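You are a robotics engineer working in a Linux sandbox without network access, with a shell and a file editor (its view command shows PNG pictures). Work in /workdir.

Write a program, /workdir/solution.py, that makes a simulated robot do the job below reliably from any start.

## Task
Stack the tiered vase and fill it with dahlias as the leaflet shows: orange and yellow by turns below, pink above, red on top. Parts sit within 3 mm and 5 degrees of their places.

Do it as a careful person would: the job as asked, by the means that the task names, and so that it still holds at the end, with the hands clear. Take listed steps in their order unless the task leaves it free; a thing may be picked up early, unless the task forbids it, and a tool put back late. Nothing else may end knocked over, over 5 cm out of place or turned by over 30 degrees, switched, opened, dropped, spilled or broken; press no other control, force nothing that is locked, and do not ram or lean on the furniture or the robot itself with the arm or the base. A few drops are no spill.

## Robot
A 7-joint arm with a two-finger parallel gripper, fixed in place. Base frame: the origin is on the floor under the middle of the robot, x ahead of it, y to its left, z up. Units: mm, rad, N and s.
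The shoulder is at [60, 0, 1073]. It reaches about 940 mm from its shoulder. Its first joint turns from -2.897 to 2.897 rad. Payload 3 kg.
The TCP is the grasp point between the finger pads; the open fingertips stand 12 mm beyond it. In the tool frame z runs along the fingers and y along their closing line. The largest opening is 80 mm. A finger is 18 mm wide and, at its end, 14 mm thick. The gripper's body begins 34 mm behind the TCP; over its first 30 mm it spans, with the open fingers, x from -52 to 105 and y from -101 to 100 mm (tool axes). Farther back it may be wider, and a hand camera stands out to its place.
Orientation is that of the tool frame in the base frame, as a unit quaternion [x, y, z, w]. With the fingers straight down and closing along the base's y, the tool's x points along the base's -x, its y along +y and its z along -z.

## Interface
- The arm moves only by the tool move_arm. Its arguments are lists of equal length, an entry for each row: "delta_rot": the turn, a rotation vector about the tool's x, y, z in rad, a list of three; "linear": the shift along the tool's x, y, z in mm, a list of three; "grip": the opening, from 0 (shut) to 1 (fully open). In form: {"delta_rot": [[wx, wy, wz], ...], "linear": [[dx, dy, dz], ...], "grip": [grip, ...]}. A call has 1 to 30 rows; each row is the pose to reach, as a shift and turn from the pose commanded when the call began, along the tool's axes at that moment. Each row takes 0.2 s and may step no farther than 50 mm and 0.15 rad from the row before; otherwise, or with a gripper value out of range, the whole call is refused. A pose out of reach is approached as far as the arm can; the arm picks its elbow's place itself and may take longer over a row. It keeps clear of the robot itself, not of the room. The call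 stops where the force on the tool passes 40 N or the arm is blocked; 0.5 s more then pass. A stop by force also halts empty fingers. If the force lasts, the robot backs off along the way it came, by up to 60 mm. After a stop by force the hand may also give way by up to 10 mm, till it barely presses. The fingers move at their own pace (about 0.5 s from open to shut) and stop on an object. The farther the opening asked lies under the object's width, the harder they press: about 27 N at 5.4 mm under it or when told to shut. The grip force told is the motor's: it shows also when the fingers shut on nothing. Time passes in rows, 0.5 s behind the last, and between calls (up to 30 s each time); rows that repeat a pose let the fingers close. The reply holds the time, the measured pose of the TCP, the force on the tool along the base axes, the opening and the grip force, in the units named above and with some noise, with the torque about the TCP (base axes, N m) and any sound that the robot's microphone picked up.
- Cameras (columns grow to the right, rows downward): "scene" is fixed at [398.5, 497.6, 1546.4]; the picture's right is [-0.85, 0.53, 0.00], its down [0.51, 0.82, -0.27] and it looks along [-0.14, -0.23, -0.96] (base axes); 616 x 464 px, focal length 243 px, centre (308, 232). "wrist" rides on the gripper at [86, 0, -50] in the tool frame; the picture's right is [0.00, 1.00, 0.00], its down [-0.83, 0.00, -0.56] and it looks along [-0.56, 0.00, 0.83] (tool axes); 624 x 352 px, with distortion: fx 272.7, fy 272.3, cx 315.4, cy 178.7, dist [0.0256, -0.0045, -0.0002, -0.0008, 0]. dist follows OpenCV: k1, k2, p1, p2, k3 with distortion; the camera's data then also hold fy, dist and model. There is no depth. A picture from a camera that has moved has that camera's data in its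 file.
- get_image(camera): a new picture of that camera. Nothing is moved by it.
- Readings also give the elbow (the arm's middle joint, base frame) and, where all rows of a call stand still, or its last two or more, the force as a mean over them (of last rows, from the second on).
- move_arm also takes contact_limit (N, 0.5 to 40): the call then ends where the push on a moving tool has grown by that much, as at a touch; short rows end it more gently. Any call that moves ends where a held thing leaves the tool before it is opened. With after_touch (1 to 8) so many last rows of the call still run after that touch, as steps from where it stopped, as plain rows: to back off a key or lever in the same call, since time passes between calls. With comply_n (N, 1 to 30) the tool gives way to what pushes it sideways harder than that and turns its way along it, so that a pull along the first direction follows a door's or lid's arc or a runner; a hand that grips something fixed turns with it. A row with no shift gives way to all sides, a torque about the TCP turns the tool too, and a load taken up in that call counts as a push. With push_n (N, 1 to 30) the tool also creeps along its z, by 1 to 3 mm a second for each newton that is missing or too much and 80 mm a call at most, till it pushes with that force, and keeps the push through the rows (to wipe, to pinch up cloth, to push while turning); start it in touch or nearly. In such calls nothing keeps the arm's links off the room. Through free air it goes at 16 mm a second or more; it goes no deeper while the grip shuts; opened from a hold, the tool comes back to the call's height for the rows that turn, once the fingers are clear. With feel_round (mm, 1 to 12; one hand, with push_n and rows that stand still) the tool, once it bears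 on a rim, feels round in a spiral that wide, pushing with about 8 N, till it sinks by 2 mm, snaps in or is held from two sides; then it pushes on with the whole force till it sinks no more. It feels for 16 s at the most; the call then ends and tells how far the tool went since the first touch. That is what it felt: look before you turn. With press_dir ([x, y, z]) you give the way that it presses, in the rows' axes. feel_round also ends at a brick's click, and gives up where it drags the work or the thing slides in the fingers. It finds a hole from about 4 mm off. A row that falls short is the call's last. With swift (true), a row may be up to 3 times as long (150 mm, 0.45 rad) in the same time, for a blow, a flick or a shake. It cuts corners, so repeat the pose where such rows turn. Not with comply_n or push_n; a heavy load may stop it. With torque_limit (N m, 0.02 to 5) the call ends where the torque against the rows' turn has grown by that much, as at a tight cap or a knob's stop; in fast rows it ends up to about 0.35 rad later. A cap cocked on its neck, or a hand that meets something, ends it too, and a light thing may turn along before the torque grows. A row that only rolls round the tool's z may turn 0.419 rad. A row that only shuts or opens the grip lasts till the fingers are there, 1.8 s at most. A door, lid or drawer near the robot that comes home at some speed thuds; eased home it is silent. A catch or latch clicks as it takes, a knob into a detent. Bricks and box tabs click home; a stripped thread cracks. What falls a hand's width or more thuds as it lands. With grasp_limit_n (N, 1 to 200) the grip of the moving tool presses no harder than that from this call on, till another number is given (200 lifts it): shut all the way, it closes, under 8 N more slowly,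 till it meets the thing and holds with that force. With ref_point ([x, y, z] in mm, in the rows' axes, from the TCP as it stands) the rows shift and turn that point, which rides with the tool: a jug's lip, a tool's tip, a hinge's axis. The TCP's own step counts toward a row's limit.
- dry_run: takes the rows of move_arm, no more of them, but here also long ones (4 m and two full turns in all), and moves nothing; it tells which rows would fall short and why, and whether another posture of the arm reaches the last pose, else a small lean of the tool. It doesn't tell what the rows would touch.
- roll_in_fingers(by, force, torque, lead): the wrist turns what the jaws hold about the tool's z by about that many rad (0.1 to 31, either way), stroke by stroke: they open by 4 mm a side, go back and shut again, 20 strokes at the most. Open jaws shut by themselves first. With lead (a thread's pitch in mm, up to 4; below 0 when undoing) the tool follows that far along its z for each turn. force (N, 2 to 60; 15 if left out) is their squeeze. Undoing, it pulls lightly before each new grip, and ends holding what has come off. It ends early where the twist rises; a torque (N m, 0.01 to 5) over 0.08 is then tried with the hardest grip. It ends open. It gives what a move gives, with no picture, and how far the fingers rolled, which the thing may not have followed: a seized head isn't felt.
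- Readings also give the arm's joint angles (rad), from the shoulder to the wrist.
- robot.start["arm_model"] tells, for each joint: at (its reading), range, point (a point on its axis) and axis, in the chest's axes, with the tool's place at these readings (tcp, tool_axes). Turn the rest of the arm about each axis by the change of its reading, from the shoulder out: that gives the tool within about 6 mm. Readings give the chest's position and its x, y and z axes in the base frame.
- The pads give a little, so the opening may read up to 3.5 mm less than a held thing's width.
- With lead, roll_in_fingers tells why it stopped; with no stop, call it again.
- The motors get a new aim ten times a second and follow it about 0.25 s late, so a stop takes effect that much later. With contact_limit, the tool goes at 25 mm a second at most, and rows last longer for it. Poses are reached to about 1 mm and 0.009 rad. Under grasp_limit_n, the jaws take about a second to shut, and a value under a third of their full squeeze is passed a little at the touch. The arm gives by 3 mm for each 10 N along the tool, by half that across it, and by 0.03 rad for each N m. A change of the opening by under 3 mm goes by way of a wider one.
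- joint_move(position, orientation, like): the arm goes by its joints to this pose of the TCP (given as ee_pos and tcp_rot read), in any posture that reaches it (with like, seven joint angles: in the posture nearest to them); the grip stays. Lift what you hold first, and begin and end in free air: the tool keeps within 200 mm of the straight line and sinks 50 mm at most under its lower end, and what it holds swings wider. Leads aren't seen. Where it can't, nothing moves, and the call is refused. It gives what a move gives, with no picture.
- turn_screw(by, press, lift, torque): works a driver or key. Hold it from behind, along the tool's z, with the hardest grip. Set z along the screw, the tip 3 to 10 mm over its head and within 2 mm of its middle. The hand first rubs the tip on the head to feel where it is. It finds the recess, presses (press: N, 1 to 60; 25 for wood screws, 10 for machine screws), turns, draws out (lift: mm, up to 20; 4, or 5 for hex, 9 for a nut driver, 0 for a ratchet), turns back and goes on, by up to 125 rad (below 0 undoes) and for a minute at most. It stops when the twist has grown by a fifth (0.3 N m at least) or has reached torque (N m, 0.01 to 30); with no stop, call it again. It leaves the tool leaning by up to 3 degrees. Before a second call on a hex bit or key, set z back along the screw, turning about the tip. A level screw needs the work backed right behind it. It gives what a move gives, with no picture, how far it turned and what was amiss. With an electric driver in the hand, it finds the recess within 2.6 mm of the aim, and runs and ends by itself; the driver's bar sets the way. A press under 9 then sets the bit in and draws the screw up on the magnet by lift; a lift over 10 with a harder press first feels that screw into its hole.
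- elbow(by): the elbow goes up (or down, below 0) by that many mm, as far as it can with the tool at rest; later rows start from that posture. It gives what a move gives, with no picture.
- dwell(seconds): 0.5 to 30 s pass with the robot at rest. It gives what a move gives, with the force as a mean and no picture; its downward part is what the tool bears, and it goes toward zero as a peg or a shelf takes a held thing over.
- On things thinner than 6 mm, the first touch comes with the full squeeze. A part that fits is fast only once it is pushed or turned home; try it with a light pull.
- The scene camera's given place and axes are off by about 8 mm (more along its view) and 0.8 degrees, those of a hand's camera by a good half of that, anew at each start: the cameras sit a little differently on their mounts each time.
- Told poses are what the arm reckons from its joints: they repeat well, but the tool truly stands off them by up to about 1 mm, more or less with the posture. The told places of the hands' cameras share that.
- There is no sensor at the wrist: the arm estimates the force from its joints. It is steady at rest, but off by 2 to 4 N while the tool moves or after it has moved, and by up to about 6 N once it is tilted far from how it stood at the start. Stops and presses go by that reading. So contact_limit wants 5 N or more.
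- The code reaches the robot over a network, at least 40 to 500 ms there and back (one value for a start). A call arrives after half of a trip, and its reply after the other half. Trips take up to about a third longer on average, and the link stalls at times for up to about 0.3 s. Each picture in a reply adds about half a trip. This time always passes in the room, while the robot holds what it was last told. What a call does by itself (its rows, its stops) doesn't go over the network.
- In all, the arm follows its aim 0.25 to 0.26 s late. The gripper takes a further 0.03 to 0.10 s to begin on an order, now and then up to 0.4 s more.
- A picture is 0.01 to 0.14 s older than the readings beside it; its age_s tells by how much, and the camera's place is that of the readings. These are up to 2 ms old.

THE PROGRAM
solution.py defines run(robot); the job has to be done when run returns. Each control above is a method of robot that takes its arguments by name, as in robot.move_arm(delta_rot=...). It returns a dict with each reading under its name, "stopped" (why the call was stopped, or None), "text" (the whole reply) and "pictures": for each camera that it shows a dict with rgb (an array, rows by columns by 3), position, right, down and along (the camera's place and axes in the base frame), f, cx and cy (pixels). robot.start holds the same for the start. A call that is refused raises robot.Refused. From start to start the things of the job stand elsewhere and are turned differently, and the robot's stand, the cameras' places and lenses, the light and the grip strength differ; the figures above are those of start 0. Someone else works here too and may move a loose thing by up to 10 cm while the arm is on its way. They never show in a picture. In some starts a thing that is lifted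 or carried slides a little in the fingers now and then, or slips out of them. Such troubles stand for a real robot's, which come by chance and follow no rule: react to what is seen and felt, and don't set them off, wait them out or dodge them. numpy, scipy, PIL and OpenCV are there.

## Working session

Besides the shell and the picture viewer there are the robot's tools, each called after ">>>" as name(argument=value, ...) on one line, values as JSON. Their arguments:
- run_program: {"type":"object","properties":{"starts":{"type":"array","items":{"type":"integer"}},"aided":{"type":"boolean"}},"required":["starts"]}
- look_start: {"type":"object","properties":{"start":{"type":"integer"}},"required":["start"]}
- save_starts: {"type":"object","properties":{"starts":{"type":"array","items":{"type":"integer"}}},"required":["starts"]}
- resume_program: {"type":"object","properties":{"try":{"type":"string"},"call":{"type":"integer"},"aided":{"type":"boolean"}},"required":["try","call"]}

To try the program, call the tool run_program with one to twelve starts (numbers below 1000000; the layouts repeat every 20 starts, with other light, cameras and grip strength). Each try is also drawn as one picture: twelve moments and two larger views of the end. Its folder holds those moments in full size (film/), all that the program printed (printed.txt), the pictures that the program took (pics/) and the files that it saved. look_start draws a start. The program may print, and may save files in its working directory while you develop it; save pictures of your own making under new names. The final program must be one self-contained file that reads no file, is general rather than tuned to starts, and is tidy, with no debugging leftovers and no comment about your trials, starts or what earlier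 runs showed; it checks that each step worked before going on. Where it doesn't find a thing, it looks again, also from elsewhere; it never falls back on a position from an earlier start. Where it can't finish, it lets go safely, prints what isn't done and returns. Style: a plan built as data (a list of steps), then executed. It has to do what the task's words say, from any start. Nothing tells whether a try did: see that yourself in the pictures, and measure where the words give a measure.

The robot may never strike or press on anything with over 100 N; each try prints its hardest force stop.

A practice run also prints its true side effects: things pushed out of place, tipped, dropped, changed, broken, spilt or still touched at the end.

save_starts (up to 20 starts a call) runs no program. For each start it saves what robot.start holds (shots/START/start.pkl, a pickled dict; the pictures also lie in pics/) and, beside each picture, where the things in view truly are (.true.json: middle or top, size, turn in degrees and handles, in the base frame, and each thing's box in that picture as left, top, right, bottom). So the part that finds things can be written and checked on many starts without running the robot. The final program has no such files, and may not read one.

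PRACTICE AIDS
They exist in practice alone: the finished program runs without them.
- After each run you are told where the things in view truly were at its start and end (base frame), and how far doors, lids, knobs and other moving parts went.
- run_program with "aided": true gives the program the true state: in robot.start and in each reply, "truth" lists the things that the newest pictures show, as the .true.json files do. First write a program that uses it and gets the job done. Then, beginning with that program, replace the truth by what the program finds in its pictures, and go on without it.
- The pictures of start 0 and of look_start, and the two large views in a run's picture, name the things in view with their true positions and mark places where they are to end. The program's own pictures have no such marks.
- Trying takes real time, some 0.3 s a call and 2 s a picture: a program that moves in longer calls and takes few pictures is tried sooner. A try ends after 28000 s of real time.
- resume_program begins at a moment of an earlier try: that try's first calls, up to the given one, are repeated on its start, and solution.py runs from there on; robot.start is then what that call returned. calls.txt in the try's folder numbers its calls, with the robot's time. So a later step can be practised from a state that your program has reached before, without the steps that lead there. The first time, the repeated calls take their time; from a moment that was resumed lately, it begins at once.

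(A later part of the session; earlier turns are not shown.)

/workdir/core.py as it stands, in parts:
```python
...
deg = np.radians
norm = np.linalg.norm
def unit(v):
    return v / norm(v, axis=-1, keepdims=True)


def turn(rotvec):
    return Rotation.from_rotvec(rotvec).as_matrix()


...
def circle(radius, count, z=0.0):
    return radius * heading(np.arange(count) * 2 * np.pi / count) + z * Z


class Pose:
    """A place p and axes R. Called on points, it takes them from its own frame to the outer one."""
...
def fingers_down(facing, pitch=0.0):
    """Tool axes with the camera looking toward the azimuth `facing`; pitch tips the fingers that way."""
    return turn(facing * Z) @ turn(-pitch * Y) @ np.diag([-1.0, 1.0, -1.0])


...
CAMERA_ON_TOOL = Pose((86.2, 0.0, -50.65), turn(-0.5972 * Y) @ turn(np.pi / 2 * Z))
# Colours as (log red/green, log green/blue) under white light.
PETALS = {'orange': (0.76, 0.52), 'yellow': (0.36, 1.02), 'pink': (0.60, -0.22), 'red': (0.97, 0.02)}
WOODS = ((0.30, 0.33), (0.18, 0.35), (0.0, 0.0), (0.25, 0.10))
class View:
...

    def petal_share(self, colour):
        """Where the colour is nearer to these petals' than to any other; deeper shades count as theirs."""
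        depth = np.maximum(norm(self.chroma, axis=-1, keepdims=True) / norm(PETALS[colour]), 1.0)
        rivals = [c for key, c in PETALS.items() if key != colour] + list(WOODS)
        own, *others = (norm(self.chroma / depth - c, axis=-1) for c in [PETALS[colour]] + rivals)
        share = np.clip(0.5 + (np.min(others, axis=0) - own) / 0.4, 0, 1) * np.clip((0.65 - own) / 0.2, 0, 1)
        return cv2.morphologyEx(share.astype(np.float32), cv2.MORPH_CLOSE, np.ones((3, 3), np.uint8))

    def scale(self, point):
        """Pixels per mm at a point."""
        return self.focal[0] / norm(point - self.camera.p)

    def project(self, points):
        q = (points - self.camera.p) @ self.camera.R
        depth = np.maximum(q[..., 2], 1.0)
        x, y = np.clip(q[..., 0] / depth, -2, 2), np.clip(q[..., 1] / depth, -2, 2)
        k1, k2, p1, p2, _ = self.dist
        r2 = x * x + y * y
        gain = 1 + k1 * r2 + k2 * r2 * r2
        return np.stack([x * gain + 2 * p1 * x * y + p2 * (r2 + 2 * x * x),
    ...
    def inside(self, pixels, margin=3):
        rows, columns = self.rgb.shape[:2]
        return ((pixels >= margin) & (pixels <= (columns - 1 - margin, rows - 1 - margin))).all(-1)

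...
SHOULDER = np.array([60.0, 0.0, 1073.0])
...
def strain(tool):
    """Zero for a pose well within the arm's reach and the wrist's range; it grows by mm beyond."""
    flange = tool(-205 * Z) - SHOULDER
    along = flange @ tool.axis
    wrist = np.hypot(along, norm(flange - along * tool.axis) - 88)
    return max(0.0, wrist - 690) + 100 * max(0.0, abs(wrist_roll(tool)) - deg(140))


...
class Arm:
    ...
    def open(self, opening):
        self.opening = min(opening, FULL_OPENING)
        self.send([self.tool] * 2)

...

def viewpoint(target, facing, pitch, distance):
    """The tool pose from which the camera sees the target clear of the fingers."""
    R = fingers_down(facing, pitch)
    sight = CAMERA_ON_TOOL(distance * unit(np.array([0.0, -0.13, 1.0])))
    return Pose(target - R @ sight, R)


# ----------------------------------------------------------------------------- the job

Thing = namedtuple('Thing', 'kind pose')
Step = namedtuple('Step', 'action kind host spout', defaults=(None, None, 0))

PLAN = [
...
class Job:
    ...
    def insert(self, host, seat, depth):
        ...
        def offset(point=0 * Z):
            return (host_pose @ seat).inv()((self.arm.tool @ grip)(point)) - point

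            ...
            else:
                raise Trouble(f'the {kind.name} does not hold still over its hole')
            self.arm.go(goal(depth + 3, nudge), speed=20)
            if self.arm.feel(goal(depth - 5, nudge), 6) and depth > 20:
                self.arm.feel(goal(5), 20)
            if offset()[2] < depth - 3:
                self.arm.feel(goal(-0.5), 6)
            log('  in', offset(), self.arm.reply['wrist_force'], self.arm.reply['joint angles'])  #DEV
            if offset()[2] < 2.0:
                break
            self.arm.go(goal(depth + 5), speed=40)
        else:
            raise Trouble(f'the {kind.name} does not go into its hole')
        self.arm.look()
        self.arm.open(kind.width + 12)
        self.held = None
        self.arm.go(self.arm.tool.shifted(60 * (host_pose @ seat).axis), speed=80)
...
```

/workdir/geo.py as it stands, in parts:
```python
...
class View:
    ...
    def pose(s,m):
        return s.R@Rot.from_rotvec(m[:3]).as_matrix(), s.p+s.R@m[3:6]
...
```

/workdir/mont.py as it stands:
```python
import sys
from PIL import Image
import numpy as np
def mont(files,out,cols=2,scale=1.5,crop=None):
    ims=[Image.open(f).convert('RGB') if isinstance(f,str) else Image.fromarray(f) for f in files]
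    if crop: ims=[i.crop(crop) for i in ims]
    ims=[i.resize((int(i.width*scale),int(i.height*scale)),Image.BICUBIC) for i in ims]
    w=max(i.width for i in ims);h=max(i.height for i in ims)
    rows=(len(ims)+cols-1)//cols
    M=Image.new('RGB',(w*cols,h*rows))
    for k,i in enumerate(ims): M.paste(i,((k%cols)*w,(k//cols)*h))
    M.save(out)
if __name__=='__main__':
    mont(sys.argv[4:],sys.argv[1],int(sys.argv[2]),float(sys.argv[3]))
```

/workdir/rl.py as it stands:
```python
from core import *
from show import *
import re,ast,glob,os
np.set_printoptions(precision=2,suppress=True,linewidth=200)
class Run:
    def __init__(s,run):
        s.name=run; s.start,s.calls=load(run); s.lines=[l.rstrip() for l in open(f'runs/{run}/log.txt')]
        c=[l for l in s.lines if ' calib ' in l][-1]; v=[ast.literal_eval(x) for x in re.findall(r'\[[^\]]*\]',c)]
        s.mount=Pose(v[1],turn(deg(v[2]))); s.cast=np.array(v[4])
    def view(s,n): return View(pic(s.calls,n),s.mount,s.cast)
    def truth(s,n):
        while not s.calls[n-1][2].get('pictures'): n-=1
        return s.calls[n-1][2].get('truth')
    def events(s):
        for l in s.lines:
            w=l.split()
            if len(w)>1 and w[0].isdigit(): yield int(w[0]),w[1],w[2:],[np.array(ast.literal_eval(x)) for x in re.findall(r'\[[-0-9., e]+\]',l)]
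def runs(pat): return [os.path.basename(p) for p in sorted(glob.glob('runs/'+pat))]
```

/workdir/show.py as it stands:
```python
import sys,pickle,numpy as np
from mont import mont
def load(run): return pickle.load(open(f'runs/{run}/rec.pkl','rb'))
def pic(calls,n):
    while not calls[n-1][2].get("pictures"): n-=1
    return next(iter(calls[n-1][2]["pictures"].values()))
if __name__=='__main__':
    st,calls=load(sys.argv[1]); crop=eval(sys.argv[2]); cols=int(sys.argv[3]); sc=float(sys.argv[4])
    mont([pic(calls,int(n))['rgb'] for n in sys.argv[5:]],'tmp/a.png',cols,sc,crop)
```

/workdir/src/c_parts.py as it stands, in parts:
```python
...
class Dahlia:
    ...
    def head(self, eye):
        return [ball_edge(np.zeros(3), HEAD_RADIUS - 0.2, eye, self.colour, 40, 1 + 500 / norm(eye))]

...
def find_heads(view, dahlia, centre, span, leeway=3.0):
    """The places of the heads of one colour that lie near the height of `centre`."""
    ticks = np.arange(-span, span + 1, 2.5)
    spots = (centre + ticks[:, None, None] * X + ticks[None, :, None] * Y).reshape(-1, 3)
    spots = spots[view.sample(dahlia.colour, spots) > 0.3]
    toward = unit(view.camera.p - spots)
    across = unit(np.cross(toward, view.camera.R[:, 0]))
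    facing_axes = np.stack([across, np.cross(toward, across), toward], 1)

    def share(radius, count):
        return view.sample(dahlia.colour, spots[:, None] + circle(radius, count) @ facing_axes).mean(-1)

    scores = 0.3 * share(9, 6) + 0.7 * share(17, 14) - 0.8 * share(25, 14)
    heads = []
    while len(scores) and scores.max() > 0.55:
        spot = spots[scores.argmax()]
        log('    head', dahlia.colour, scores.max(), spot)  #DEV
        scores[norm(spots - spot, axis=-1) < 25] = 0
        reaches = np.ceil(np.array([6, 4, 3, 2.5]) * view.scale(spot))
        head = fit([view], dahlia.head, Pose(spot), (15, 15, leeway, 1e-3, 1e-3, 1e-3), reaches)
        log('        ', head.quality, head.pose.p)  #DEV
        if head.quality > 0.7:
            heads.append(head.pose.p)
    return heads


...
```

View /workdir/runs/010_start8/film.png

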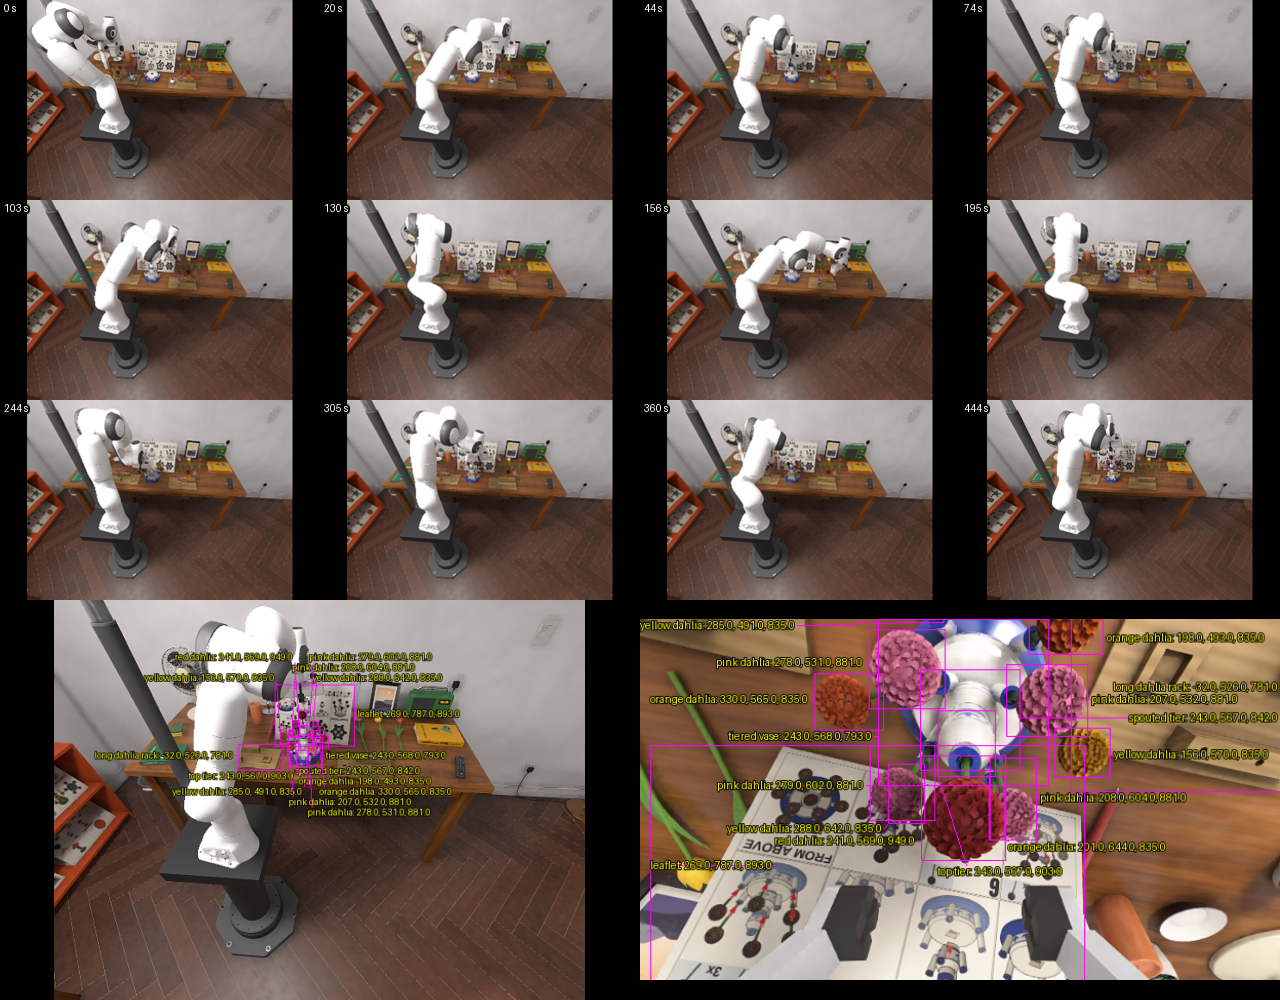

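```bash
cd /workdir; sed -i 's/r.\\\[\[-0-9., e\]+\\\].,l)\]$/r"\\[[-0-9.e]+(?:, [-0-9.e]+)*\\]",l)]/' rl.py; grep -n findall rl.py; head -45 runs/010_start9/log.txt | cut -c1-150; python show.py 010_start9 None 2 1 13 15 17 19
```

```text
8:        c=[l for l in s.lines if ' calib ' in l][-1]; v=[ast.literal_eval(x) for x in re.findall(r'\[[^\]]*\]',c)]
17:            if len(w)>1 and w[0].isdigit(): yield int(w[0]),w[1],w[2:],[np.array(ast.literal_eval(x)) for x in re.findall(r"\[[-0-9.e]+(?:, [-0-9.e]+)*\]",l)]
  7     head pink 1.00 [21.67, 537.53, 869.0]
  7          1.00 [20.34, 538.45, 865.95]
  7     head pink 0.99 [549.17, 440.03, 869.0]
  7          1.00 [552.55, 441.89, 866.5]
  7     head pink 0.91 [674.17, 537.53, 869.0]
  7          1.00 [676.77, 539.89, 866.85]
  7     head yellow 1.00 [616.67, 452.53, 869.0]
  7          1.00 [620.43, 452.39, 867.5]
  7     head red 0.80 [611.67, 540.03, 869.0]
  7          0.53 [613.02, 542.78, 868.35]
  7     head orange 0.96 [684.17, 457.53, 869.0]
  7          0.82 [685.23, 458.05, 867.1]
 15 calib 0.90 [272.7, 533.9, 759.68] -11.04 [-0.98, 1.3, -10.39] [-0.06, 0.6, 0.08] [0.25, 0.2125, 0.99375] [0.01, 0.0]
 17     head pink 1.00 [554.83, 442.36, 869.0]
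 17          1.00 [554.54, 441.54, 868.07]
 17     head pink 0.79 [617.33, 542.36, 869.0]
 17          1.00 [616.89, 543.38, 868.2]
 17     head pink 0.73 [677.33, 539.86, 869.0]
 17          0.65 [679.68, 541.32, 868.86]
 17     head yellow 1.00 [622.33, 452.36, 869.0]
 17          1.00 [623.24, 452.25, 869.24]
 17     head yellow 0.62 [844.83, 637.36, 869.0]
 17          0.33 [848.02, 642.54, 869.27]
 17     head yellow 0.61 [877.33, 632.36, 869.0]
 17          0.26 [877.11, 633.09, 869.02]
 17     head red 1.00 [614.83, 542.36, 869.0]
 17          1.00 [616.96, 543.71, 867.9]
 17     head orange 1.00 [689.83, 459.86, 869.0]
 17          1.00 [688.23, 457.66, 870.93]
 17     head orange 1.00 [547.33, 529.86, 869.0]
 17          1.00 [547.43, 531.14, 868.68]
 19     head pink 1.00 [-53.07, 455.81, 869.0]
 19          1.00 [-52.74, 456.91, 867.77]
 19     head pink 1.00 [9.43, 540.81, 869.0]
 19          1.00 [9.05, 542.69, 868.53]
 19     head yellow 1.00 [-125.57, 538.31, 869.0]
 19          1.00 [-124.41, 539.41, 868.65]
 19     head yellow 1.00 [-123.07, 450.81, 869.0]
 19          1.00 [-122.12, 449.95, 867.96]
 19     head orange 1.00 [-58.07, 540.81, 869.0]
 19          1.00 [-57.68, 541.38, 868.25]
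 20 SHORT [666.4, 466.2, 1030.7] [685.93, 464.19, 1031.89] [0.698, 1.089, 0.084, 0.452, -0.307, 1.719, -1.114]
 20 TROUBLE the arm did not get to [ 686.  464. 1032.]: None
 26 revase 0.93 [0.21, -0.04, -0.07]
 28     head pink 1.00 [555.04, 439.83, 869.0]
```

View /workdir/tmp/a.png

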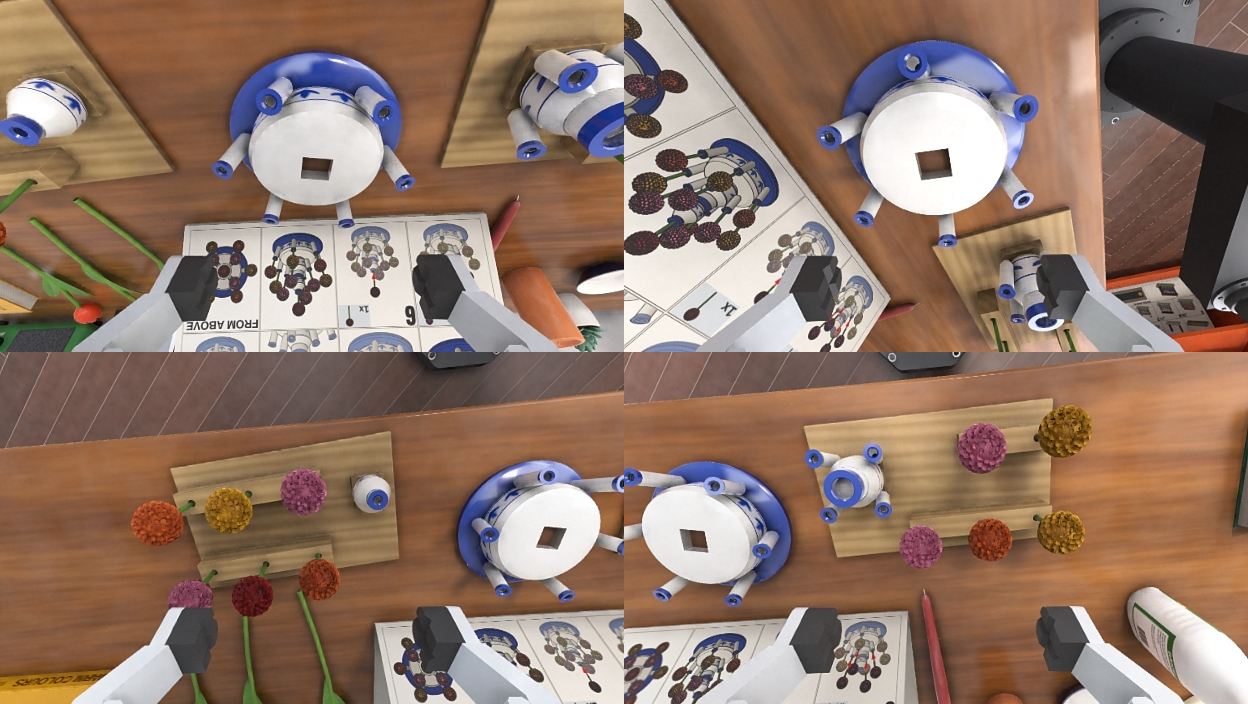

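```bash
cd /workdir; cat > t13.py <<'E'
from rl import *
import matplotlib
E
cat > t13.py <<'E'
from rl import *
import pickle
D=[]
for run in runs('009*')+runs('010*'):
    r=Run(run)
    for i,(n,k,rep) in enumerate(r.calls):
        if n!='get_image' or k['camera']!='wrist' or i%3: continue
        v=r.view(i+1)
        for t in rep['truth']:
            if t['name'].endswith('dahlia') and abs(t['centre'][2]-829)<1.5 and t['tilt']<6:
                c=np.array(t['centre'])+40*Z; px=v.project(c); s=v.scale(c)
                if not v.inside(px,int(20*s)) or ((c-v.camera.p)@v.camera.axis)<50 or px[1]+20*s>245: continue
                yy,xx=np.mgrid[:352,:624]; m=np.hypot(xx-px[0],yy-px[1])<13*s
                D.append((run,i+1,t['name'].split()[0],s,np.median(v.chroma[m],0),np.median(v.rgb[m],0),v.chroma[m][::max(1,m.sum()//40)]))
pickle.dump(D,open('tmp/cols.pkl','wb'))
img=np.full((700,800,3),255,np.uint8)
col={'orange':(0,128,255),'yellow':(0,200,200),'pink':(200,100,255),'red':(0,0,160)}
f=lambda c:(int(100+c[0]*400),int(550-c[1]*280))
for d in D:
    for c in d[6][:6]: cv2.circle(img,f(c),0,tuple(int(255-(255-x)*.5) for x in col[d[2]]),-1)
for d in D: cv2.circle(img,f(d[4]),2,col[d[2]],-1)
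for x in np.arange(0,1.7,.5): cv2.line(img,f((x,-.5)),f((x,2)),(180,180,180)); cv2.line(img,f((-.2,x)),f((2,x)),(180,180,180))
for c in list(PETALS.values())+list(WOODS): cv2.circle(img,f(c),6,(0,0,0),1)
cv2.imwrite('tmp/a.png',img)
for k in col:
    for run in runs('009*')+runs('010*'):
        a=np.array([np.r_[d[4],d[5]] for d in D if d[2]==k and d[0]==run])
        if len(a): print(k,run,len(a),np.median(a,0))
E
python t13.py
```

```text
orange 009_start0 4 [  0.8    0.6  109.64  44.88  20.94]
orange 009_start1 2 [  0.76   0.53 115.93  50.57  26.94]
orange 009_start2 6 [  0.73   0.51 126.43  56.16  30.86]
orange 009_start3 4 [ 0.77  0.53 87.26 34.99 16.01]
orange 009_start4 8 [  0.77   0.51 147.01  63.69  35.08]
orange 009_start5 4 [  0.81   0.61 166.87  70.5   34.17]
orange 010_start10 1 [  0.75   0.55 147.04  65.28  34.28]
orange 010_start11 4 [  0.76   0.57 134.3   58.33  29.7 ]
orange 010_start6 5 [  0.76   0.57 124.21  55.09  28.37]
orange 010_start7 3 [  0.76   0.54 114.6   49.41  27.41]
orange 010_start8 3 [  0.81   0.53 141.    57.43  29.71]
orange 010_start9 3 [  0.78   0.54 147.91  63.11  32.95]
yellow 009_start0 3 [  0.4    1.14 110.61  72.5   18.33]
yellow 009_start1 4 [  0.34   1.03 127.91  88.8   26.74]
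yellow 009_start2 8 [  0.34   1.03 118.78  82.09  25.69]
yellow 009_start3 3 [ 0.37  1.08 90.88 60.68 16.33]
yellow 009_start4 11 [  0.35   1.06 144.03  98.91  29.4 ]
yellow 009_start5 3 [  0.41   1.14 141.31  91.2   24.37]
yellow 010_start10 4 [ 0.35  1.04 93.03 63.53 17.48]
yellow 010_start11 4 [  0.36   1.14 126.21  85.09  22.34]
yellow 010_start6 2 [  0.38   1.13 108.99  72.17  17.99]
yellow 010_start7 5 [  0.36   1.05 105.82  71.73  20.08]
yellow 010_start8 2 [  0.41   1.04 106.49  68.27  19.06]
yellow 010_start9 3 [  0.37   0.98 125.5   83.65  25.73]
pink 009_start0 10 [ 0.66 -0.18 85.64 37.9  47.06]
pink 009_start1 10 [  0.6   -0.25 106.68  54.56  72.41]
pink 009_start2 12 [  0.59  -0.24 114.8   60.47  78.07]
pink 009_start3 10 [ 0.63 -0.25 82.19 39.67 53.13]
pink 009_start4 18 [  0.62  -0.28 134.51  67.98  94.04]
pink 009_start5 5 [  0.64  -0.15 142.47  70.46  83.03]
pink 010_start10 7 [  0.6   -0.23 106.55  55.49  72.78]
pink 010_start11 8 [  0.61  -0.24 100.34  49.14  64.87]
pink 010_start6 8 [  0.61  -0.22 100.64  49.39  63.68]
pink 010_start7 8 [  0.61  -0.22 108.88  55.82  71.2 ]
pink 010_start8 10 [  0.65  -0.26 110.46  54.35  72.78]
pink 010_start9 6 [  0.61  -0.24 125.63  63.48  83.54]
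red 009_start0 4 [ 0.97  0.08 64.89 19.76 17.63]
red 009_start1 1 [ 0.95 -0.   57.32 17.43 17.48]
red 009_start2 3 [ 0.92  0.01 80.33 29.52 29.24]
red 009_start3 3 [ 1.05 -0.01 62.44 16.8  16.79]
red 009_start4 4 [ 0.97 -0.04 97.84 32.52 34.28]
red 009_start5 2 [ 0.96  0.09 98.44 33.34 29.9 ]
red 010_start10 2 [ 0.91  0.   82.47 29.17 28.97]
red 010_start11 2 [ 0.95  0.01 85.12 27.74 27.29]
red 010_start6 1 [ 0.92  0.01 76.48 25.66 25.68]
red 010_start7 4 [ 0.92  0.02 75.77 26.2  25.57]
red 010_start8 1 [  0.98  -0.02 105.13  35.02  36.1 ]
```

View /workdir/tmp/a.png

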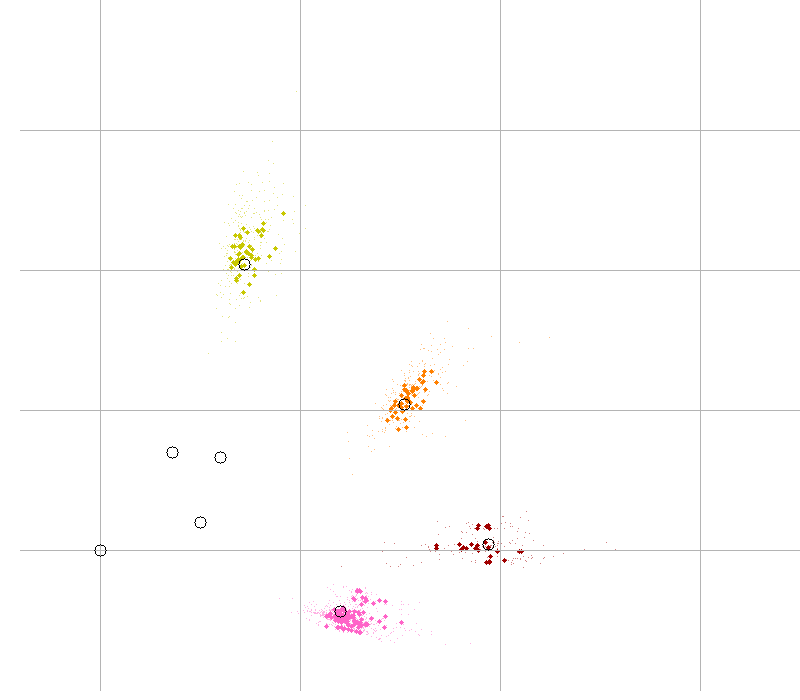

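```bash
cd /workdir; python - <<'E'
p='src/b_see.py'; s=open(p).read()
old=s[s.index("    def petal_share(self"):s.index("    def scale(self")]
new='''    def petal_share(self, colour):
        """Where the colour is nearer to these petals' than to any other; deeper shades count as theirs."""
        def distance(shade, deepest=1.0):
            depth = np.clip(self.chroma @ shade / max(np.dot(shade, shade), 1e-6), 1.0, deepest)
            return norm(self.chroma - depth[..., None] * shade, axis=-1)

        own = distance(PETALS[colour], 2.0)
        others = [distance(shade, 2.0) for name, shade in PETALS.items() if name != colour]
        nearest = np.min(others + [distance(shade) for shade in WOODS], axis=0)
        share = np.clip(0.5 + (nearest - own) / 0.4, 0, 1) * np.clip((0.65 - own) / 0.2, 0, 1)
        return cv2.morphologyEx(share.astype(np.float32), cv2.MORPH_CLOSE, np.ones((3, 3), np.uint8))

    def shade(self, points):
        """The median colour at points."""
        pixels = self.project(points)
        columns, rows = np.rint(pixels[self.inside(pixels)]).astype(int).T
        return np.median(self.chroma[rows, columns], axis=0) if len(rows) else np.zeros(2)

'''
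s=s.replace(old,new).replace("PETALS = {'orange': (0.76, 0.52), 'yellow': (0.36, 1.02), 'pink': (0.60, -0.22), 'red': (0.97, 0.02)}","PETALS = {'orange': (0.76, 0.53), 'yellow': (0.36, 1.03), 'pink': (0.60, -0.23), 'red': (0.92, 0.01)}")
open(p,'w').write(s)
p='src/c_parts.py'; s=open(p).read()
s=s.replace("""        if head.quality > 0.7:
""","""        shade = view.shade(head.pose(np.vstack([circle(radius, 16) for radius in (4, 8, 12)])))
        if head.quality > 0.7 and min(PETALS, key=lambda name: norm(shade - PETALS[name])) == dahlia.colour:
""")
open(p,'w').write(s)
p='src/d_arm.py'; s=open(p).read()
old=s[s.index("def viewpoint("):]
new='''def viewpoint(target, facing, pitch, distance):
    """The tool pose from which the camera sees the target clear of the fingers; it leans out for a far one."""
    sight = CAMERA_ON_TOOL(distance * unit(np.array([0.0, -0.13, 1.0])))
    sideways = unit(np.cross(target - SHOULDER, Z))
    for lean in deg(np.arange(0, 41, 4)):
        R = turn(lean * sideways) @ fingers_down(facing, pitch)
        tool = Pose(target - R @ sight, R)
        if not strain(tool):
            break
    return tool

'''
s=s.replace(old,new)
open(p,'w').write(s)
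p='src/e_job.py'; s=open(p).read()
s=s.replace("if offset()[2] < 2.0:","if offset()[2] < (5.0 if depth > 20 else 2.5):")
open(p,'w').write(s)
E
python build.py dev; python - <<'E'
from core import *
v=viewpoint(np.array([690,500,800.]),deg(110),deg(-15),310); print(v.p,v.axis,strain(v))
E
python t8.py '010*' | tail -12
```

```text
dev 1005 lines
[ 649.85458161  476.26069706 1027.57010624] [ 0.24722821 -0.11725251 -0.96183682] 0.0
010_start8 yellow [(87, [-5.2, -3.9, 97.9], 0.96, None), (90, [-3.7, -3.8, 97.3], 0.96, False), (92, [-3.4, -3.8, 97.2], 0.93, True)]
  changed 010_start8 134   0     same 0.48 [0.59, 0.27]
010_start8 yellow [(175, [2.9, 1.8, 96.8], 0.97, None), (178, [3.8, 1.3, 95.6], 0.69, True), (180, [4.4, 2.3, 95.6], 0.78, True)]
[[0.93 0.38 0.63]
 [1.85 0.74 1.06]
 [8.57 2.65 1.26]] 0.7517241379310344
err vs truth [-1.15 -0.14  1.03  0.03] [1.03 0.49 1.03 0.41]
[[0.36 0.   0.  ]
 [0.48 0.02 0.01]
 [0.73 0.08 0.07]
 [0.94 0.29 0.33]
 [0.96 0.72 3.29]]
```

>>> run_program(starts=[1012,2013,3014,4015,5016,6017,7018,8019])

```text
start 1012: the program ran to its end; ended at 431 s after 292 calls; force stops 0; side effects: none; picture: runs/011_start1012/film.png
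truly, at the start (base frame, mm): tiered vase middle [304.0, 547.0, 793.0], turned 0.0 degrees; spouted tier middle [123.0, 525.0, 811.0], turned -4.0 degrees; top tier middle [467.0, 465.0, 798.0], turned 5.0 degrees; orange dahlia middle [535.0, 534.0, 829.0], turned 5.0 degrees; yellow dahlia middle [-79.0, 510.0, 829.0], turned -4.0 degrees; orange dahlia middle [-8.0, 595.0, 829.0], turned -4.0 degrees; yellow dahlia middle [611.0, 453.0, 829.0], turned 5.0 degrees; orange dahlia middle [676.0, 460.0, 829.0], turned 5.0 degrees; yellow dahlia middle [-74.0, 599.0, 829.0], turned -4.0 degrees; pink dahlia middle [59.0, 591.0, 829.0], turned -4.0 degrees; pink dahlia middle [-11.0, 509.0, 829.0], turned -4.0 degrees; pink dahlia middle [667.0, 545.0, 829.0], turned 5.0 degrees; pink dahlia middle [543.0, 444.0, 829.0], turned 5.0 degrees; red dahlia middle [603.0, 544.0, 829.0], turned 5.0 degrees
truly, at the end (base frame, mm): tiered vase middle [304.0, 547.0, 793.0], turned 0.0 degrees; spouted tier middle [304.0, 547.0, 842.0], turned -90.0 degrees; top tier middle [305.0, 547.0, 903.0], turned 96.0 degrees; orange dahlia middle [261.0, 623.0, 835.0], turned -76.0 degrees; yellow dahlia middle [348.0, 623.0, 835.0], turned -42.0 degrees; orange dahlia middle [391.0, 547.0, 835.0], turned -4.0 degrees; orange dahlia middle [260.0, 472.0, 835.0], turned -43.0 degrees; yellow dahlia middle [217.0, 548.0, 835.0], turned -37.0 degrees; pink dahlia middle [269.0, 512.0, 881.0], turned -68.0 degrees; pink dahlia middle [269.0, 583.0, 881.0], turned 41.0 degrees; pink dahlia middle [340.0, 512.0, 881.0], turned -74.0 degrees; pink dahlia middle [340.0, 583.0, 881.0], turned -23.0 degrees; red dahlia middle [303.0, 549.0, 948.0], turned 15.0 degrees; leaflet middle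 [267.0, 786.0, 893.0], turned -2.0 degrees; short dahlia rack middle [565.0, 494.0, 781.0], turned 5.0 degrees; long dahlia rack middle [39.0, 550.0, 781.0], turned -4.0 degrees

start 2013: the program ran to its end; ended at 443 s after 294 calls; force stops 0; side effects: none; picture: runs/011_start2013/film.png
truly, at the start (base frame, mm): tiered vase middle [281.0, 559.0, 793.0], turned -13.0 degrees; spouted tier middle [91.0, 501.0, 811.0], turned 0.0 degrees; top tier middle [467.0, 468.0, 798.0], turned -1.0 degrees; orange dahlia middle [542.0, 530.0, 829.0], turned -1.0 degrees; yellow dahlia middle [-110.0, 474.0, 829.0], turned 0.0 degrees; orange dahlia middle [-43.0, 564.0, 829.0], turned 0.0 degrees; yellow dahlia middle [609.0, 442.0, 829.0], turned -1.0 degrees; orange dahlia middle [675.0, 442.0, 829.0], turned -1.0 degrees; yellow dahlia middle [-110.0, 564.0, 829.0], turned 0.0 degrees; pink dahlia middle [23.0, 564.0, 829.0], turned 0.0 degrees; pink dahlia middle [-42.0, 477.0, 829.0], turned 0.0 degrees; pink dahlia middle [675.0, 528.0, 829.0], turned -1.0 degrees; pink dahlia middle [541.0, 440.0, 829.0], turned -1.0 degrees; red dahlia middle [611.0, 533.0, 829.0], turned -1.0 degrees; short dahlia rack middle [568.0, 487.0, 781.0], turned -1.0 degrees
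truly, at the end (base frame, mm): tiered vase middle [281.0, 559.0, 793.0], turned -13.0 degrees; spouted tier middle [281.0, 559.0, 842.0], turned -102.0 degrees; top tier middle [281.0, 559.0, 903.0], turned 97.0 degrees; yellow dahlia middle [340.0, 623.0, 835.0], turned -54.0 degrees; orange dahlia middle [366.0, 540.0, 835.0], turned 8.0 degrees; orange dahlia middle [255.0, 643.0, 835.0], turned 30.0 degrees; yellow dahlia middle [196.0, 578.0, 835.0], turned -35.0 degrees; pink dahlia middle [254.0, 601.0, 881.0], turned -15.0 degrees; pink dahlia middle [323.0, 586.0, 881.0], turned -41.0 degrees; pink dahlia middle [239.0, 531.0, 881.0], turned -1.0 degrees; pink dahlia middle [308.0, 516.0, 881.0], turned 6.0 degrees; red dahlia middle [281.0, 557.0, 949.0], turned -4.0 degrees; leaflet middle [280.0, 800.0, 893.0], turned 0.0 degrees; long dahlia rack middle [6.0, 521.0, 781.0], turned 0.0 degrees; short dahlia rack middle [568.0, 487.0, 781.0], turned -1.0 degrees

start 3014: the program ran to its end; ended at 445 s after 295 calls; force stops 0; side effects: none; picture: runs/011_start3014/film.png
truly, at the start (base frame, mm): tiered vase middle [573.0, 181.0, 793.0], turned -28.0 degrees; spouted tier middle [388.0, 322.0, 811.0], turned -43.0 degrees; top tier middle [661.0, 7.0, 798.0], turned -42.0 degrees; orange dahlia middle [757.0, 4.0, 829.0], turned -42.0 degrees; yellow dahlia middle [222.0, 439.0, 829.0], turned -43.0 degrees; orange dahlia middle [331.0, 460.0, 829.0], turned -43.0 degrees; yellow dahlia middle [750.0, -106.0, 829.0], turned -42.0 degrees; orange dahlia middle [800.0, -150.0, 829.0], turned -42.0 degrees; yellow dahlia middle [283.0, 505.0, 829.0], turned -43.0 degrees; pink dahlia middle [380.0, 415.0, 829.0],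 turned -43.0 degrees; pink dahlia middle [274.0, 395.0, 829.0], turned -43.0 degrees; pink dahlia middle [856.0, -84.0, 829.0], turned -42.0 degrees; pink dahlia middle [697.0, -63.0, 829.0], turned -42.0 degrees; red dahlia middle [811.0, -39.0, 829.0], turned -42.0 degrees
truly, at the end (base frame, mm): tiered vase middle [573.0, 181.0, 793.0], turned -28.0 degrees; spouted tier middle [573.0, 180.0, 842.0], turned -118.0 degrees; top tier middle [573.0, 180.0, 903.0], turned 40.0 degrees; orange dahlia middle [499.0, 135.0, 835.0], turned -98.0 degrees; yellow dahlia middle [496.0, 222.0, 835.0], turned -149.0 degrees; orange dahlia middle [649.0, 139.0, 835.0], turned 20.0 degrees; yellow dahlia middle [575.0, 93.0, 835.0], turned 20.0 degrees; orange dahlia middle [570.0, 268.0, 835.0], turned -2.0 degrees; yellow dahlia middle [647.0, 226.0, 835.0], turned 130.0 degrees; pink dahlia middle [559.0, 228.0, 881.0], turned -87.0 degrees; pink dahlia middle [525.0, 166.0, 881.0], turned -115.0 degrees; pink dahlia middle [588.0, 132.0, 881.0], turned 74.0 degrees; pink dahlia middle [621.0, 195.0, 881.0], turned -47.0 degrees; red dahlia middle [572.0, 178.0, 948.0], turned -20.0 degrees; leaflet middle [743.0, 364.0, 893.0], turned -46.0 degrees; short dahlia rack middle [748.0, -45.0, 781.0], turned -42.0 degrees

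start 4015: the program ran to its end; ended at 438 s after 296 calls; force stops 0; side effects: none; picture: runs/011_start4015/film.png
truly, at the start (base frame, mm): tiered vase middle [271.0, 533.0, 793.0], turned -14.0 degrees; spouted tier middle [60.0, 531.0, 811.0], turned 4.0 degrees; top tier middle [481.0, 478.0, 798.0], turned -1.0 degrees; orange dahlia middle [556.0, 539.0, 829.0], turned -1.0 degrees; yellow dahlia middle [-138.0, 490.0, 829.0], turned 4.0 degrees; orange dahlia middle [-79.0, 584.0, 829.0], turned 4.0 degrees; yellow dahlia middle [623.0, 452.0, 829.0], turned -1.0 degrees; orange dahlia middle [689.0, 452.0, 829.0], turned -1.0 degrees; yellow dahlia middle [-145.0, 579.0, 829.0], turned 4.0 degrees; pink dahlia middle [-13.0, 589.0, 829.0], turned 4.0 degrees; pink dahlia middle [-71.0, 498.0, 829.0], turned 4.0 degrees; pink dahlia middle [688.0, 538.0, 829.0], turned -1.0 degrees; pink dahlia middle [555.0, 449.0, 829.0], turned -1.0 degrees; red dahlia middle [624.0, 543.0, 829.0], turned -1.0 degrees
truly, at the end (base frame, mm): tiered vase middle [271.0, 533.0, 793.0], turned -14.0 degrees; spouted tier middle [271.0, 532.0, 842.0], turned -104.0 degrees; top tier middle [271.0, 532.0, 903.0], turned 95.0 degrees; orange dahlia middle [248.0, 616.0, 835.0], turned -75.0 degrees; yellow dahlia middle [332.0, 595.0, 835.0], turned -51.0 degrees; orange dahlia middle [356.0, 511.0, 835.0], turned 11.0 degrees; yellow dahlia middle [186.0, 554.0, 835.0], turned -32.0 degrees; pink dahlia middle [314.0, 558.0, 881.0], turned -46.0 degrees; pink dahlia middle [245.0, 575.0, 881.0], turned -23.0 degrees; pink dahlia middle [228.0, 506.0, 881.0], turned -4.0 degrees; pink dahlia middle [297.0, 489.0, 881.0], turned 19.0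 degrees; red dahlia middle [270.0, 534.0, 949.0], turned 5.0 degrees; leaflet middle [275.0, 766.0, 893.0], turned -2.0 degrees; long dahlia rack middle [-26.0, 545.0, 781.0], turned 4.0 degrees; short dahlia rack middle [581.0, 497.0, 781.0], turned -1.0 degrees

start 5016: the program ran to its end; ended at 462 s after 292 calls; force stops 0; side effects: none; picture: runs/011_start5016/film.png
truly, at the start (base frame, mm): tiered vase middle [544.0, -273.0, 793.0], turned -68.0 degrees; spouted tier middle [513.0, -37.0, 811.0], turned -89.0 degrees; top tier middle [485.0, -455.0, 798.0], turned -94.0 degrees; orange dahlia middle [541.0, -533.0, 829.0], turned -94.0 degrees; yellow dahlia middle [482.0, 163.0, 829.0], turned -89.0 degrees; orange dahlia middle [573.0, 98.0, 829.0], turned -89.0 degrees; yellow dahlia middle [450.0, -595.0, 829.0], turned -94.0 degrees; orange dahlia middle [446.0, -661.0, 829.0], turned -94.0 degrees; yellow dahlia middle [572.0, 164.0, 829.0], turned -89.0 degrees; pink dahlia middle [574.0, 32.0, 829.0], turned -89.0 degrees; pink dahlia middle [486.0, 95.0, 829.0], turned -89.0 degrees; pink dahlia middle [532.0, -665.0, 829.0], turned -94.0 degrees; pink dahlia middle [452.0, -527.0, 829.0], turned -94.0 degrees; red dahlia middle [541.0, -601.0, 829.0], turned -94.0 degrees
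truly, at the end (base frame, mm): tiered vase middle [544.0, -273.0, 793.0], turned -68.0 degrees; spouted tier middle [544.0, -274.0, 842.0], turned -158.0 degrees; top tier middle [544.0, -274.0, 903.0], turned -1.0 degrees; orange dahlia middle [597.0, -204.0, 835.0], turned -52.0 degrees; yellow dahlia middle [511.0, -193.0, 835.0], turned 164.0 degrees; orange dahlia middle [577.0, -354.0, 835.0], turned -179.0 degrees; yellow dahlia middle [491.0, -342.0, 835.0], turned -42.0 degrees; orange dahlia middle [458.0, -261.0, 835.0], turned -119.0 degrees; yellow dahlia middle [631.0, -285.0, 835.0], turned -136.0 degrees; pink dahlia middle [498.0, -254.0, 881.0], turned -139.0 degrees; pink dahlia middle [563.0, -228.0, 881.0], turned -21.0 degrees; pink dahlia middle [524.0, -320.0, 881.0], turned 36.0 degrees; pink dahlia middle [590.0, -293.0, 881.0], turned -91.0 degrees; red dahlia middle [546.0, -274.0, 949.0], turned -72.0 degrees; leaflet middle [792.0, -263.0, 893.0], turned -92.0 degrees; short dahlia rack middle [498.0, -556.0, 781.0], turned -94.0 degrees
truly, parts that move: spray bottle trigger turns from 0 (shut) to 20 (open) degrees: -0 at the start, -0 to -0 on the way, -0 at the end

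start 6017: the program ran to its end; ended at 333 s after 214 calls; force stops 0; side effects: none; picture: runs/011_start6017/film.png
truly, at the start (base frame, mm): tiered vase middle [557.0, 175.0, 793.0], turned -47.0 degrees; spouted tier middle [372.0, 303.0, 811.0], turned -44.0 degrees; top tier middle [674.0, 0.0, 798.0], turned -44.0 degrees; orange dahlia middle [770.0, -6.0, 829.0], turned -44.0 degrees; yellow dahlia middle [208.0, 421.0, 829.0], turned -44.0 degrees; orange dahlia middle [318.0, 441.0, 829.0], turned -44.0 degrees; yellow dahlia middle [760.0, -116.0, 829.0], turned -44.0 degrees; orange dahlia middle [809.0, -161.0, 829.0], turned -44.0 degrees; yellow dahlia middle [270.0, 487.0, 829.0], turned -44.0 degrees; pink dahlia middle [366.0, 395.0, 829.0], turned -44.0 degrees; pink dahlia middle [260.0, 377.0, 829.0], turned -44.0 degrees; pink dahlia middle [866.0, -98.0, 829.0], turned -44.0 degrees; pink dahlia middle [709.0, -72.0, 829.0], turned -44.0 degrees; red dahlia middle [823.0, -51.0, 829.0], turned -44.0 degrees; long dahlia rack middle [325.0, 376.0, 781.0], turned -44.0 degrees; leaflet middle [727.0, 361.0, 893.0], turned -45.0 degrees
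truly, at the end (base frame, mm): tiered vase middle [557.0, 175.0, 793.0], turned -47.0 degrees; spouted tier middle [556.0, 175.0, 842.0], turned -137.0 degrees; top tier middle [557.0, 175.0, 903.0], turned 41.0 degrees; orange dahlia middle [595.0, 291.0, 773.0], turned -99.0 degrees; yellow dahlia middle [642.0, 195.0, 835.0], turned -90.0 degrees; orange dahlia middle [617.0, 112.0, 835.0], turned -18.0 degrees; yellow dahlia middle [760.0, -116.0, 829.0], turned -44.0 degrees; orange dahlia middle [582.0, 259.0, 835.0], turned -90.0 degrees; yellow dahlia middle [497.0, 239.0, 835.0], turned -86.0 degrees; pink dahlia middle [366.0, 395.0, 829.0], turned -44.0 degrees; pink dahlia middle [260.0, 377.0, 829.0], turned -44.0 degrees; pink dahlia middle [866.0, -98.0, 829.0], turned -44.0 degrees; pink dahlia middle [709.0, -72.0, 829.0], turned -44.0 degrees; red dahlia middle [823.0, -51.0, 829.0], turned -44.0 degrees; long dahlia rack middle [325.0, 376.0, 781.0], turned -44.0 degrees; leaflet middle [727.0, 361.0, 893.0], turned -45.0 degrees
the arm did not get to [590. 286. 934.]: stopped in row 14: the held thing left the tool; the commanded pose is now the measured one
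no orange dahlia is to be seen
no orange dahlia is to be seen
no orange dahlia is to be seen

start 7018: the program ran to its end; ended at 469 s after 295 calls; force stops 0; side effects: none; picture: runs/011_start7018/film.png
truly, at the start (base frame, mm): tiered vase middle [254.0, 573.0, 793.0], turned 5.0 degrees; spouted tier middle [67.0, 524.0, 811.0], turned -4.0 degrees; top tier middle [488.0, 465.0, 798.0], turned 3.0 degrees; orange dahlia middle [559.0, 531.0, 829.0], turned 3.0 degrees; yellow dahlia middle [-135.0, 509.0, 829.0], turned -4.0 degrees; orange dahlia middle [-63.0, 595.0, 829.0], turned -4.0 degrees; yellow dahlia middle [632.0, 448.0, 829.0], turned 3.0 degrees; orange dahlia middle [698.0, 452.0, 829.0], turned 3.0 degrees; yellow dahlia middle [-129.0, 599.0, 829.0], turned -4.0 degrees; pink dahlia middle [3.0, 591.0, 829.0], turned -4.0 degrees; pink dahlia middle [-67.0, 508.0, 829.0], turned -4.0 degrees; pink dahlia middle [691.0, 537.0, 829.0], turned 3.0 degrees; pink dahlia middle [564.0, 441.0, 829.0], turned 3.0 degrees; red dahlia middle [627.0, 538.0, 829.0], turned 3.0 degrees; short dahlia rack middle [587.0, 490.0, 781.0], turned 3.0 degrees
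truly, at the end (base frame, mm): tiered vase middle [254.0, 573.0, 793.0], turned 5.0 degrees; spouted tier middle [254.0, 573.0, 842.0], turned -85.0 degrees; top tier middle [254.0, 573.0, 903.0], turned 98.0 degrees; orange dahlia middle [204.0, 644.0, 835.0], turned -86.0 degrees; yellow dahlia middle [167.0, 566.0, 835.0], turned -10.0 degrees; orange dahlia middle [341.0, 579.0, 835.0], turned 34.0 degrees; yellow dahlia middle [303.0, 501.0, 835.0], turned 77.0 degrees; orange dahlia middle [216.0, 494.0, 835.0], turned -113.0 degrees; yellow dahlia middle [291.0, 651.0, 835.0], turned 161.0 degrees; pink dahlia middle [221.0, 534.0, 881.0], turned -72.0 degrees; pink dahlia middle [215.0, 605.0, 881.0], turned 46.0 degrees; pink dahlia middle [292.0, 541.0, 881.0], turned -72.0 degrees; pink dahlia middle [286.0, 611.0, 881.0], turned -19.0 degrees; red dahlia middle [253.0, 574.0, 949.0], turned 27.0 degrees; leaflet middle [272.0, 786.0, 893.0], turned -2.0 degrees; long dahlia rack middle [-16.0, 549.0, 781.0], turned -4.0 degrees

start 8019: the program ran to its end; ended at 448 s after 293 calls; force stops 0; side effects: none; picture: runs/011_start8019/film.png
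truly, at the start (base frame, mm): tiered vase middle [271.0, 518.0, 793.0], turned 10.0 degrees; spouted tier middle [64.0, 532.0, 811.0], turned -1.0 degrees; top tier middle [440.0, 482.0, 798.0], turned -5.0 degrees; orange dahlia middle [519.0, 538.0, 829.0], turned -5.0 degrees; yellow dahlia middle [-137.0, 507.0, 829.0], turned -1.0 degrees; orange dahlia middle [-70.0, 596.0, 829.0], turned -1.0 degrees; yellow dahlia middle [580.0, 446.0, 829.0], turned -5.0 degrees; orange dahlia middle [646.0, 441.0, 829.0], turned -5.0 degrees; yellow dahlia middle [-136.0, 597.0, 829.0], turned -1.0 degrees; pink dahlia middle [-3.0, 595.0, 829.0], turned -1.0 degrees; pink dahlia middle [-69.0, 510.0, 829.0], turned -1.0 degrees; pink dahlia middle [651.0, 527.0, 829.0], turned -5.0 degrees; pink dahlia middle [511.0, 449.0, 829.0], turned -5.0 degrees; red dahlia middle [587.0, 536.0, 829.0], turned -5.0 degrees; long dahlia rack middle [-21.0, 553.0, 781.0], turned -1.0 degrees
truly, at the end (base frame, mm): tiered vase middle [271.0, 518.0, 793.0], turned 10.0 degrees; spouted tier middle [271.0, 518.0, 842.0], turned -80.0 degrees; top tier middle [272.0, 517.0, 903.0], turned 95.0 degrees; orange dahlia middle [241.0, 436.0, 835.0], turned -65.0 degrees; yellow dahlia middle [301.0, 599.0, 835.0], turned -38.0 degrees; orange dahlia middle [216.0, 585.0, 835.0], turned -62.0 degrees; yellow dahlia middle [327.0, 451.0, 835.0], turned 83.0 degrees; orange dahlia middle [357.0, 533.0, 835.0], turned 5.0 degrees; yellow dahlia middle [185.0, 503.0, 835.0], turned -130.0 degrees; pink dahlia middle [230.0, 546.0, 881.0], turned 25.0 degrees; pink dahlia middle [300.0, 559.0, 881.0], turned -15.0 degrees; pink dahlia middle [242.0, 477.0, 881.0], turned 18.0 degrees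; pink dahlia middle [313.0, 489.0, 881.0], turned 32.0 degrees; red dahlia middle [272.0, 519.0, 949.0], turned 15.0 degrees; leaflet middle [266.0, 799.0, 893.0], turned -2.0 degrees; short dahlia rack middle [541.0, 494.0, 781.0], turned -5.0 degrees
```

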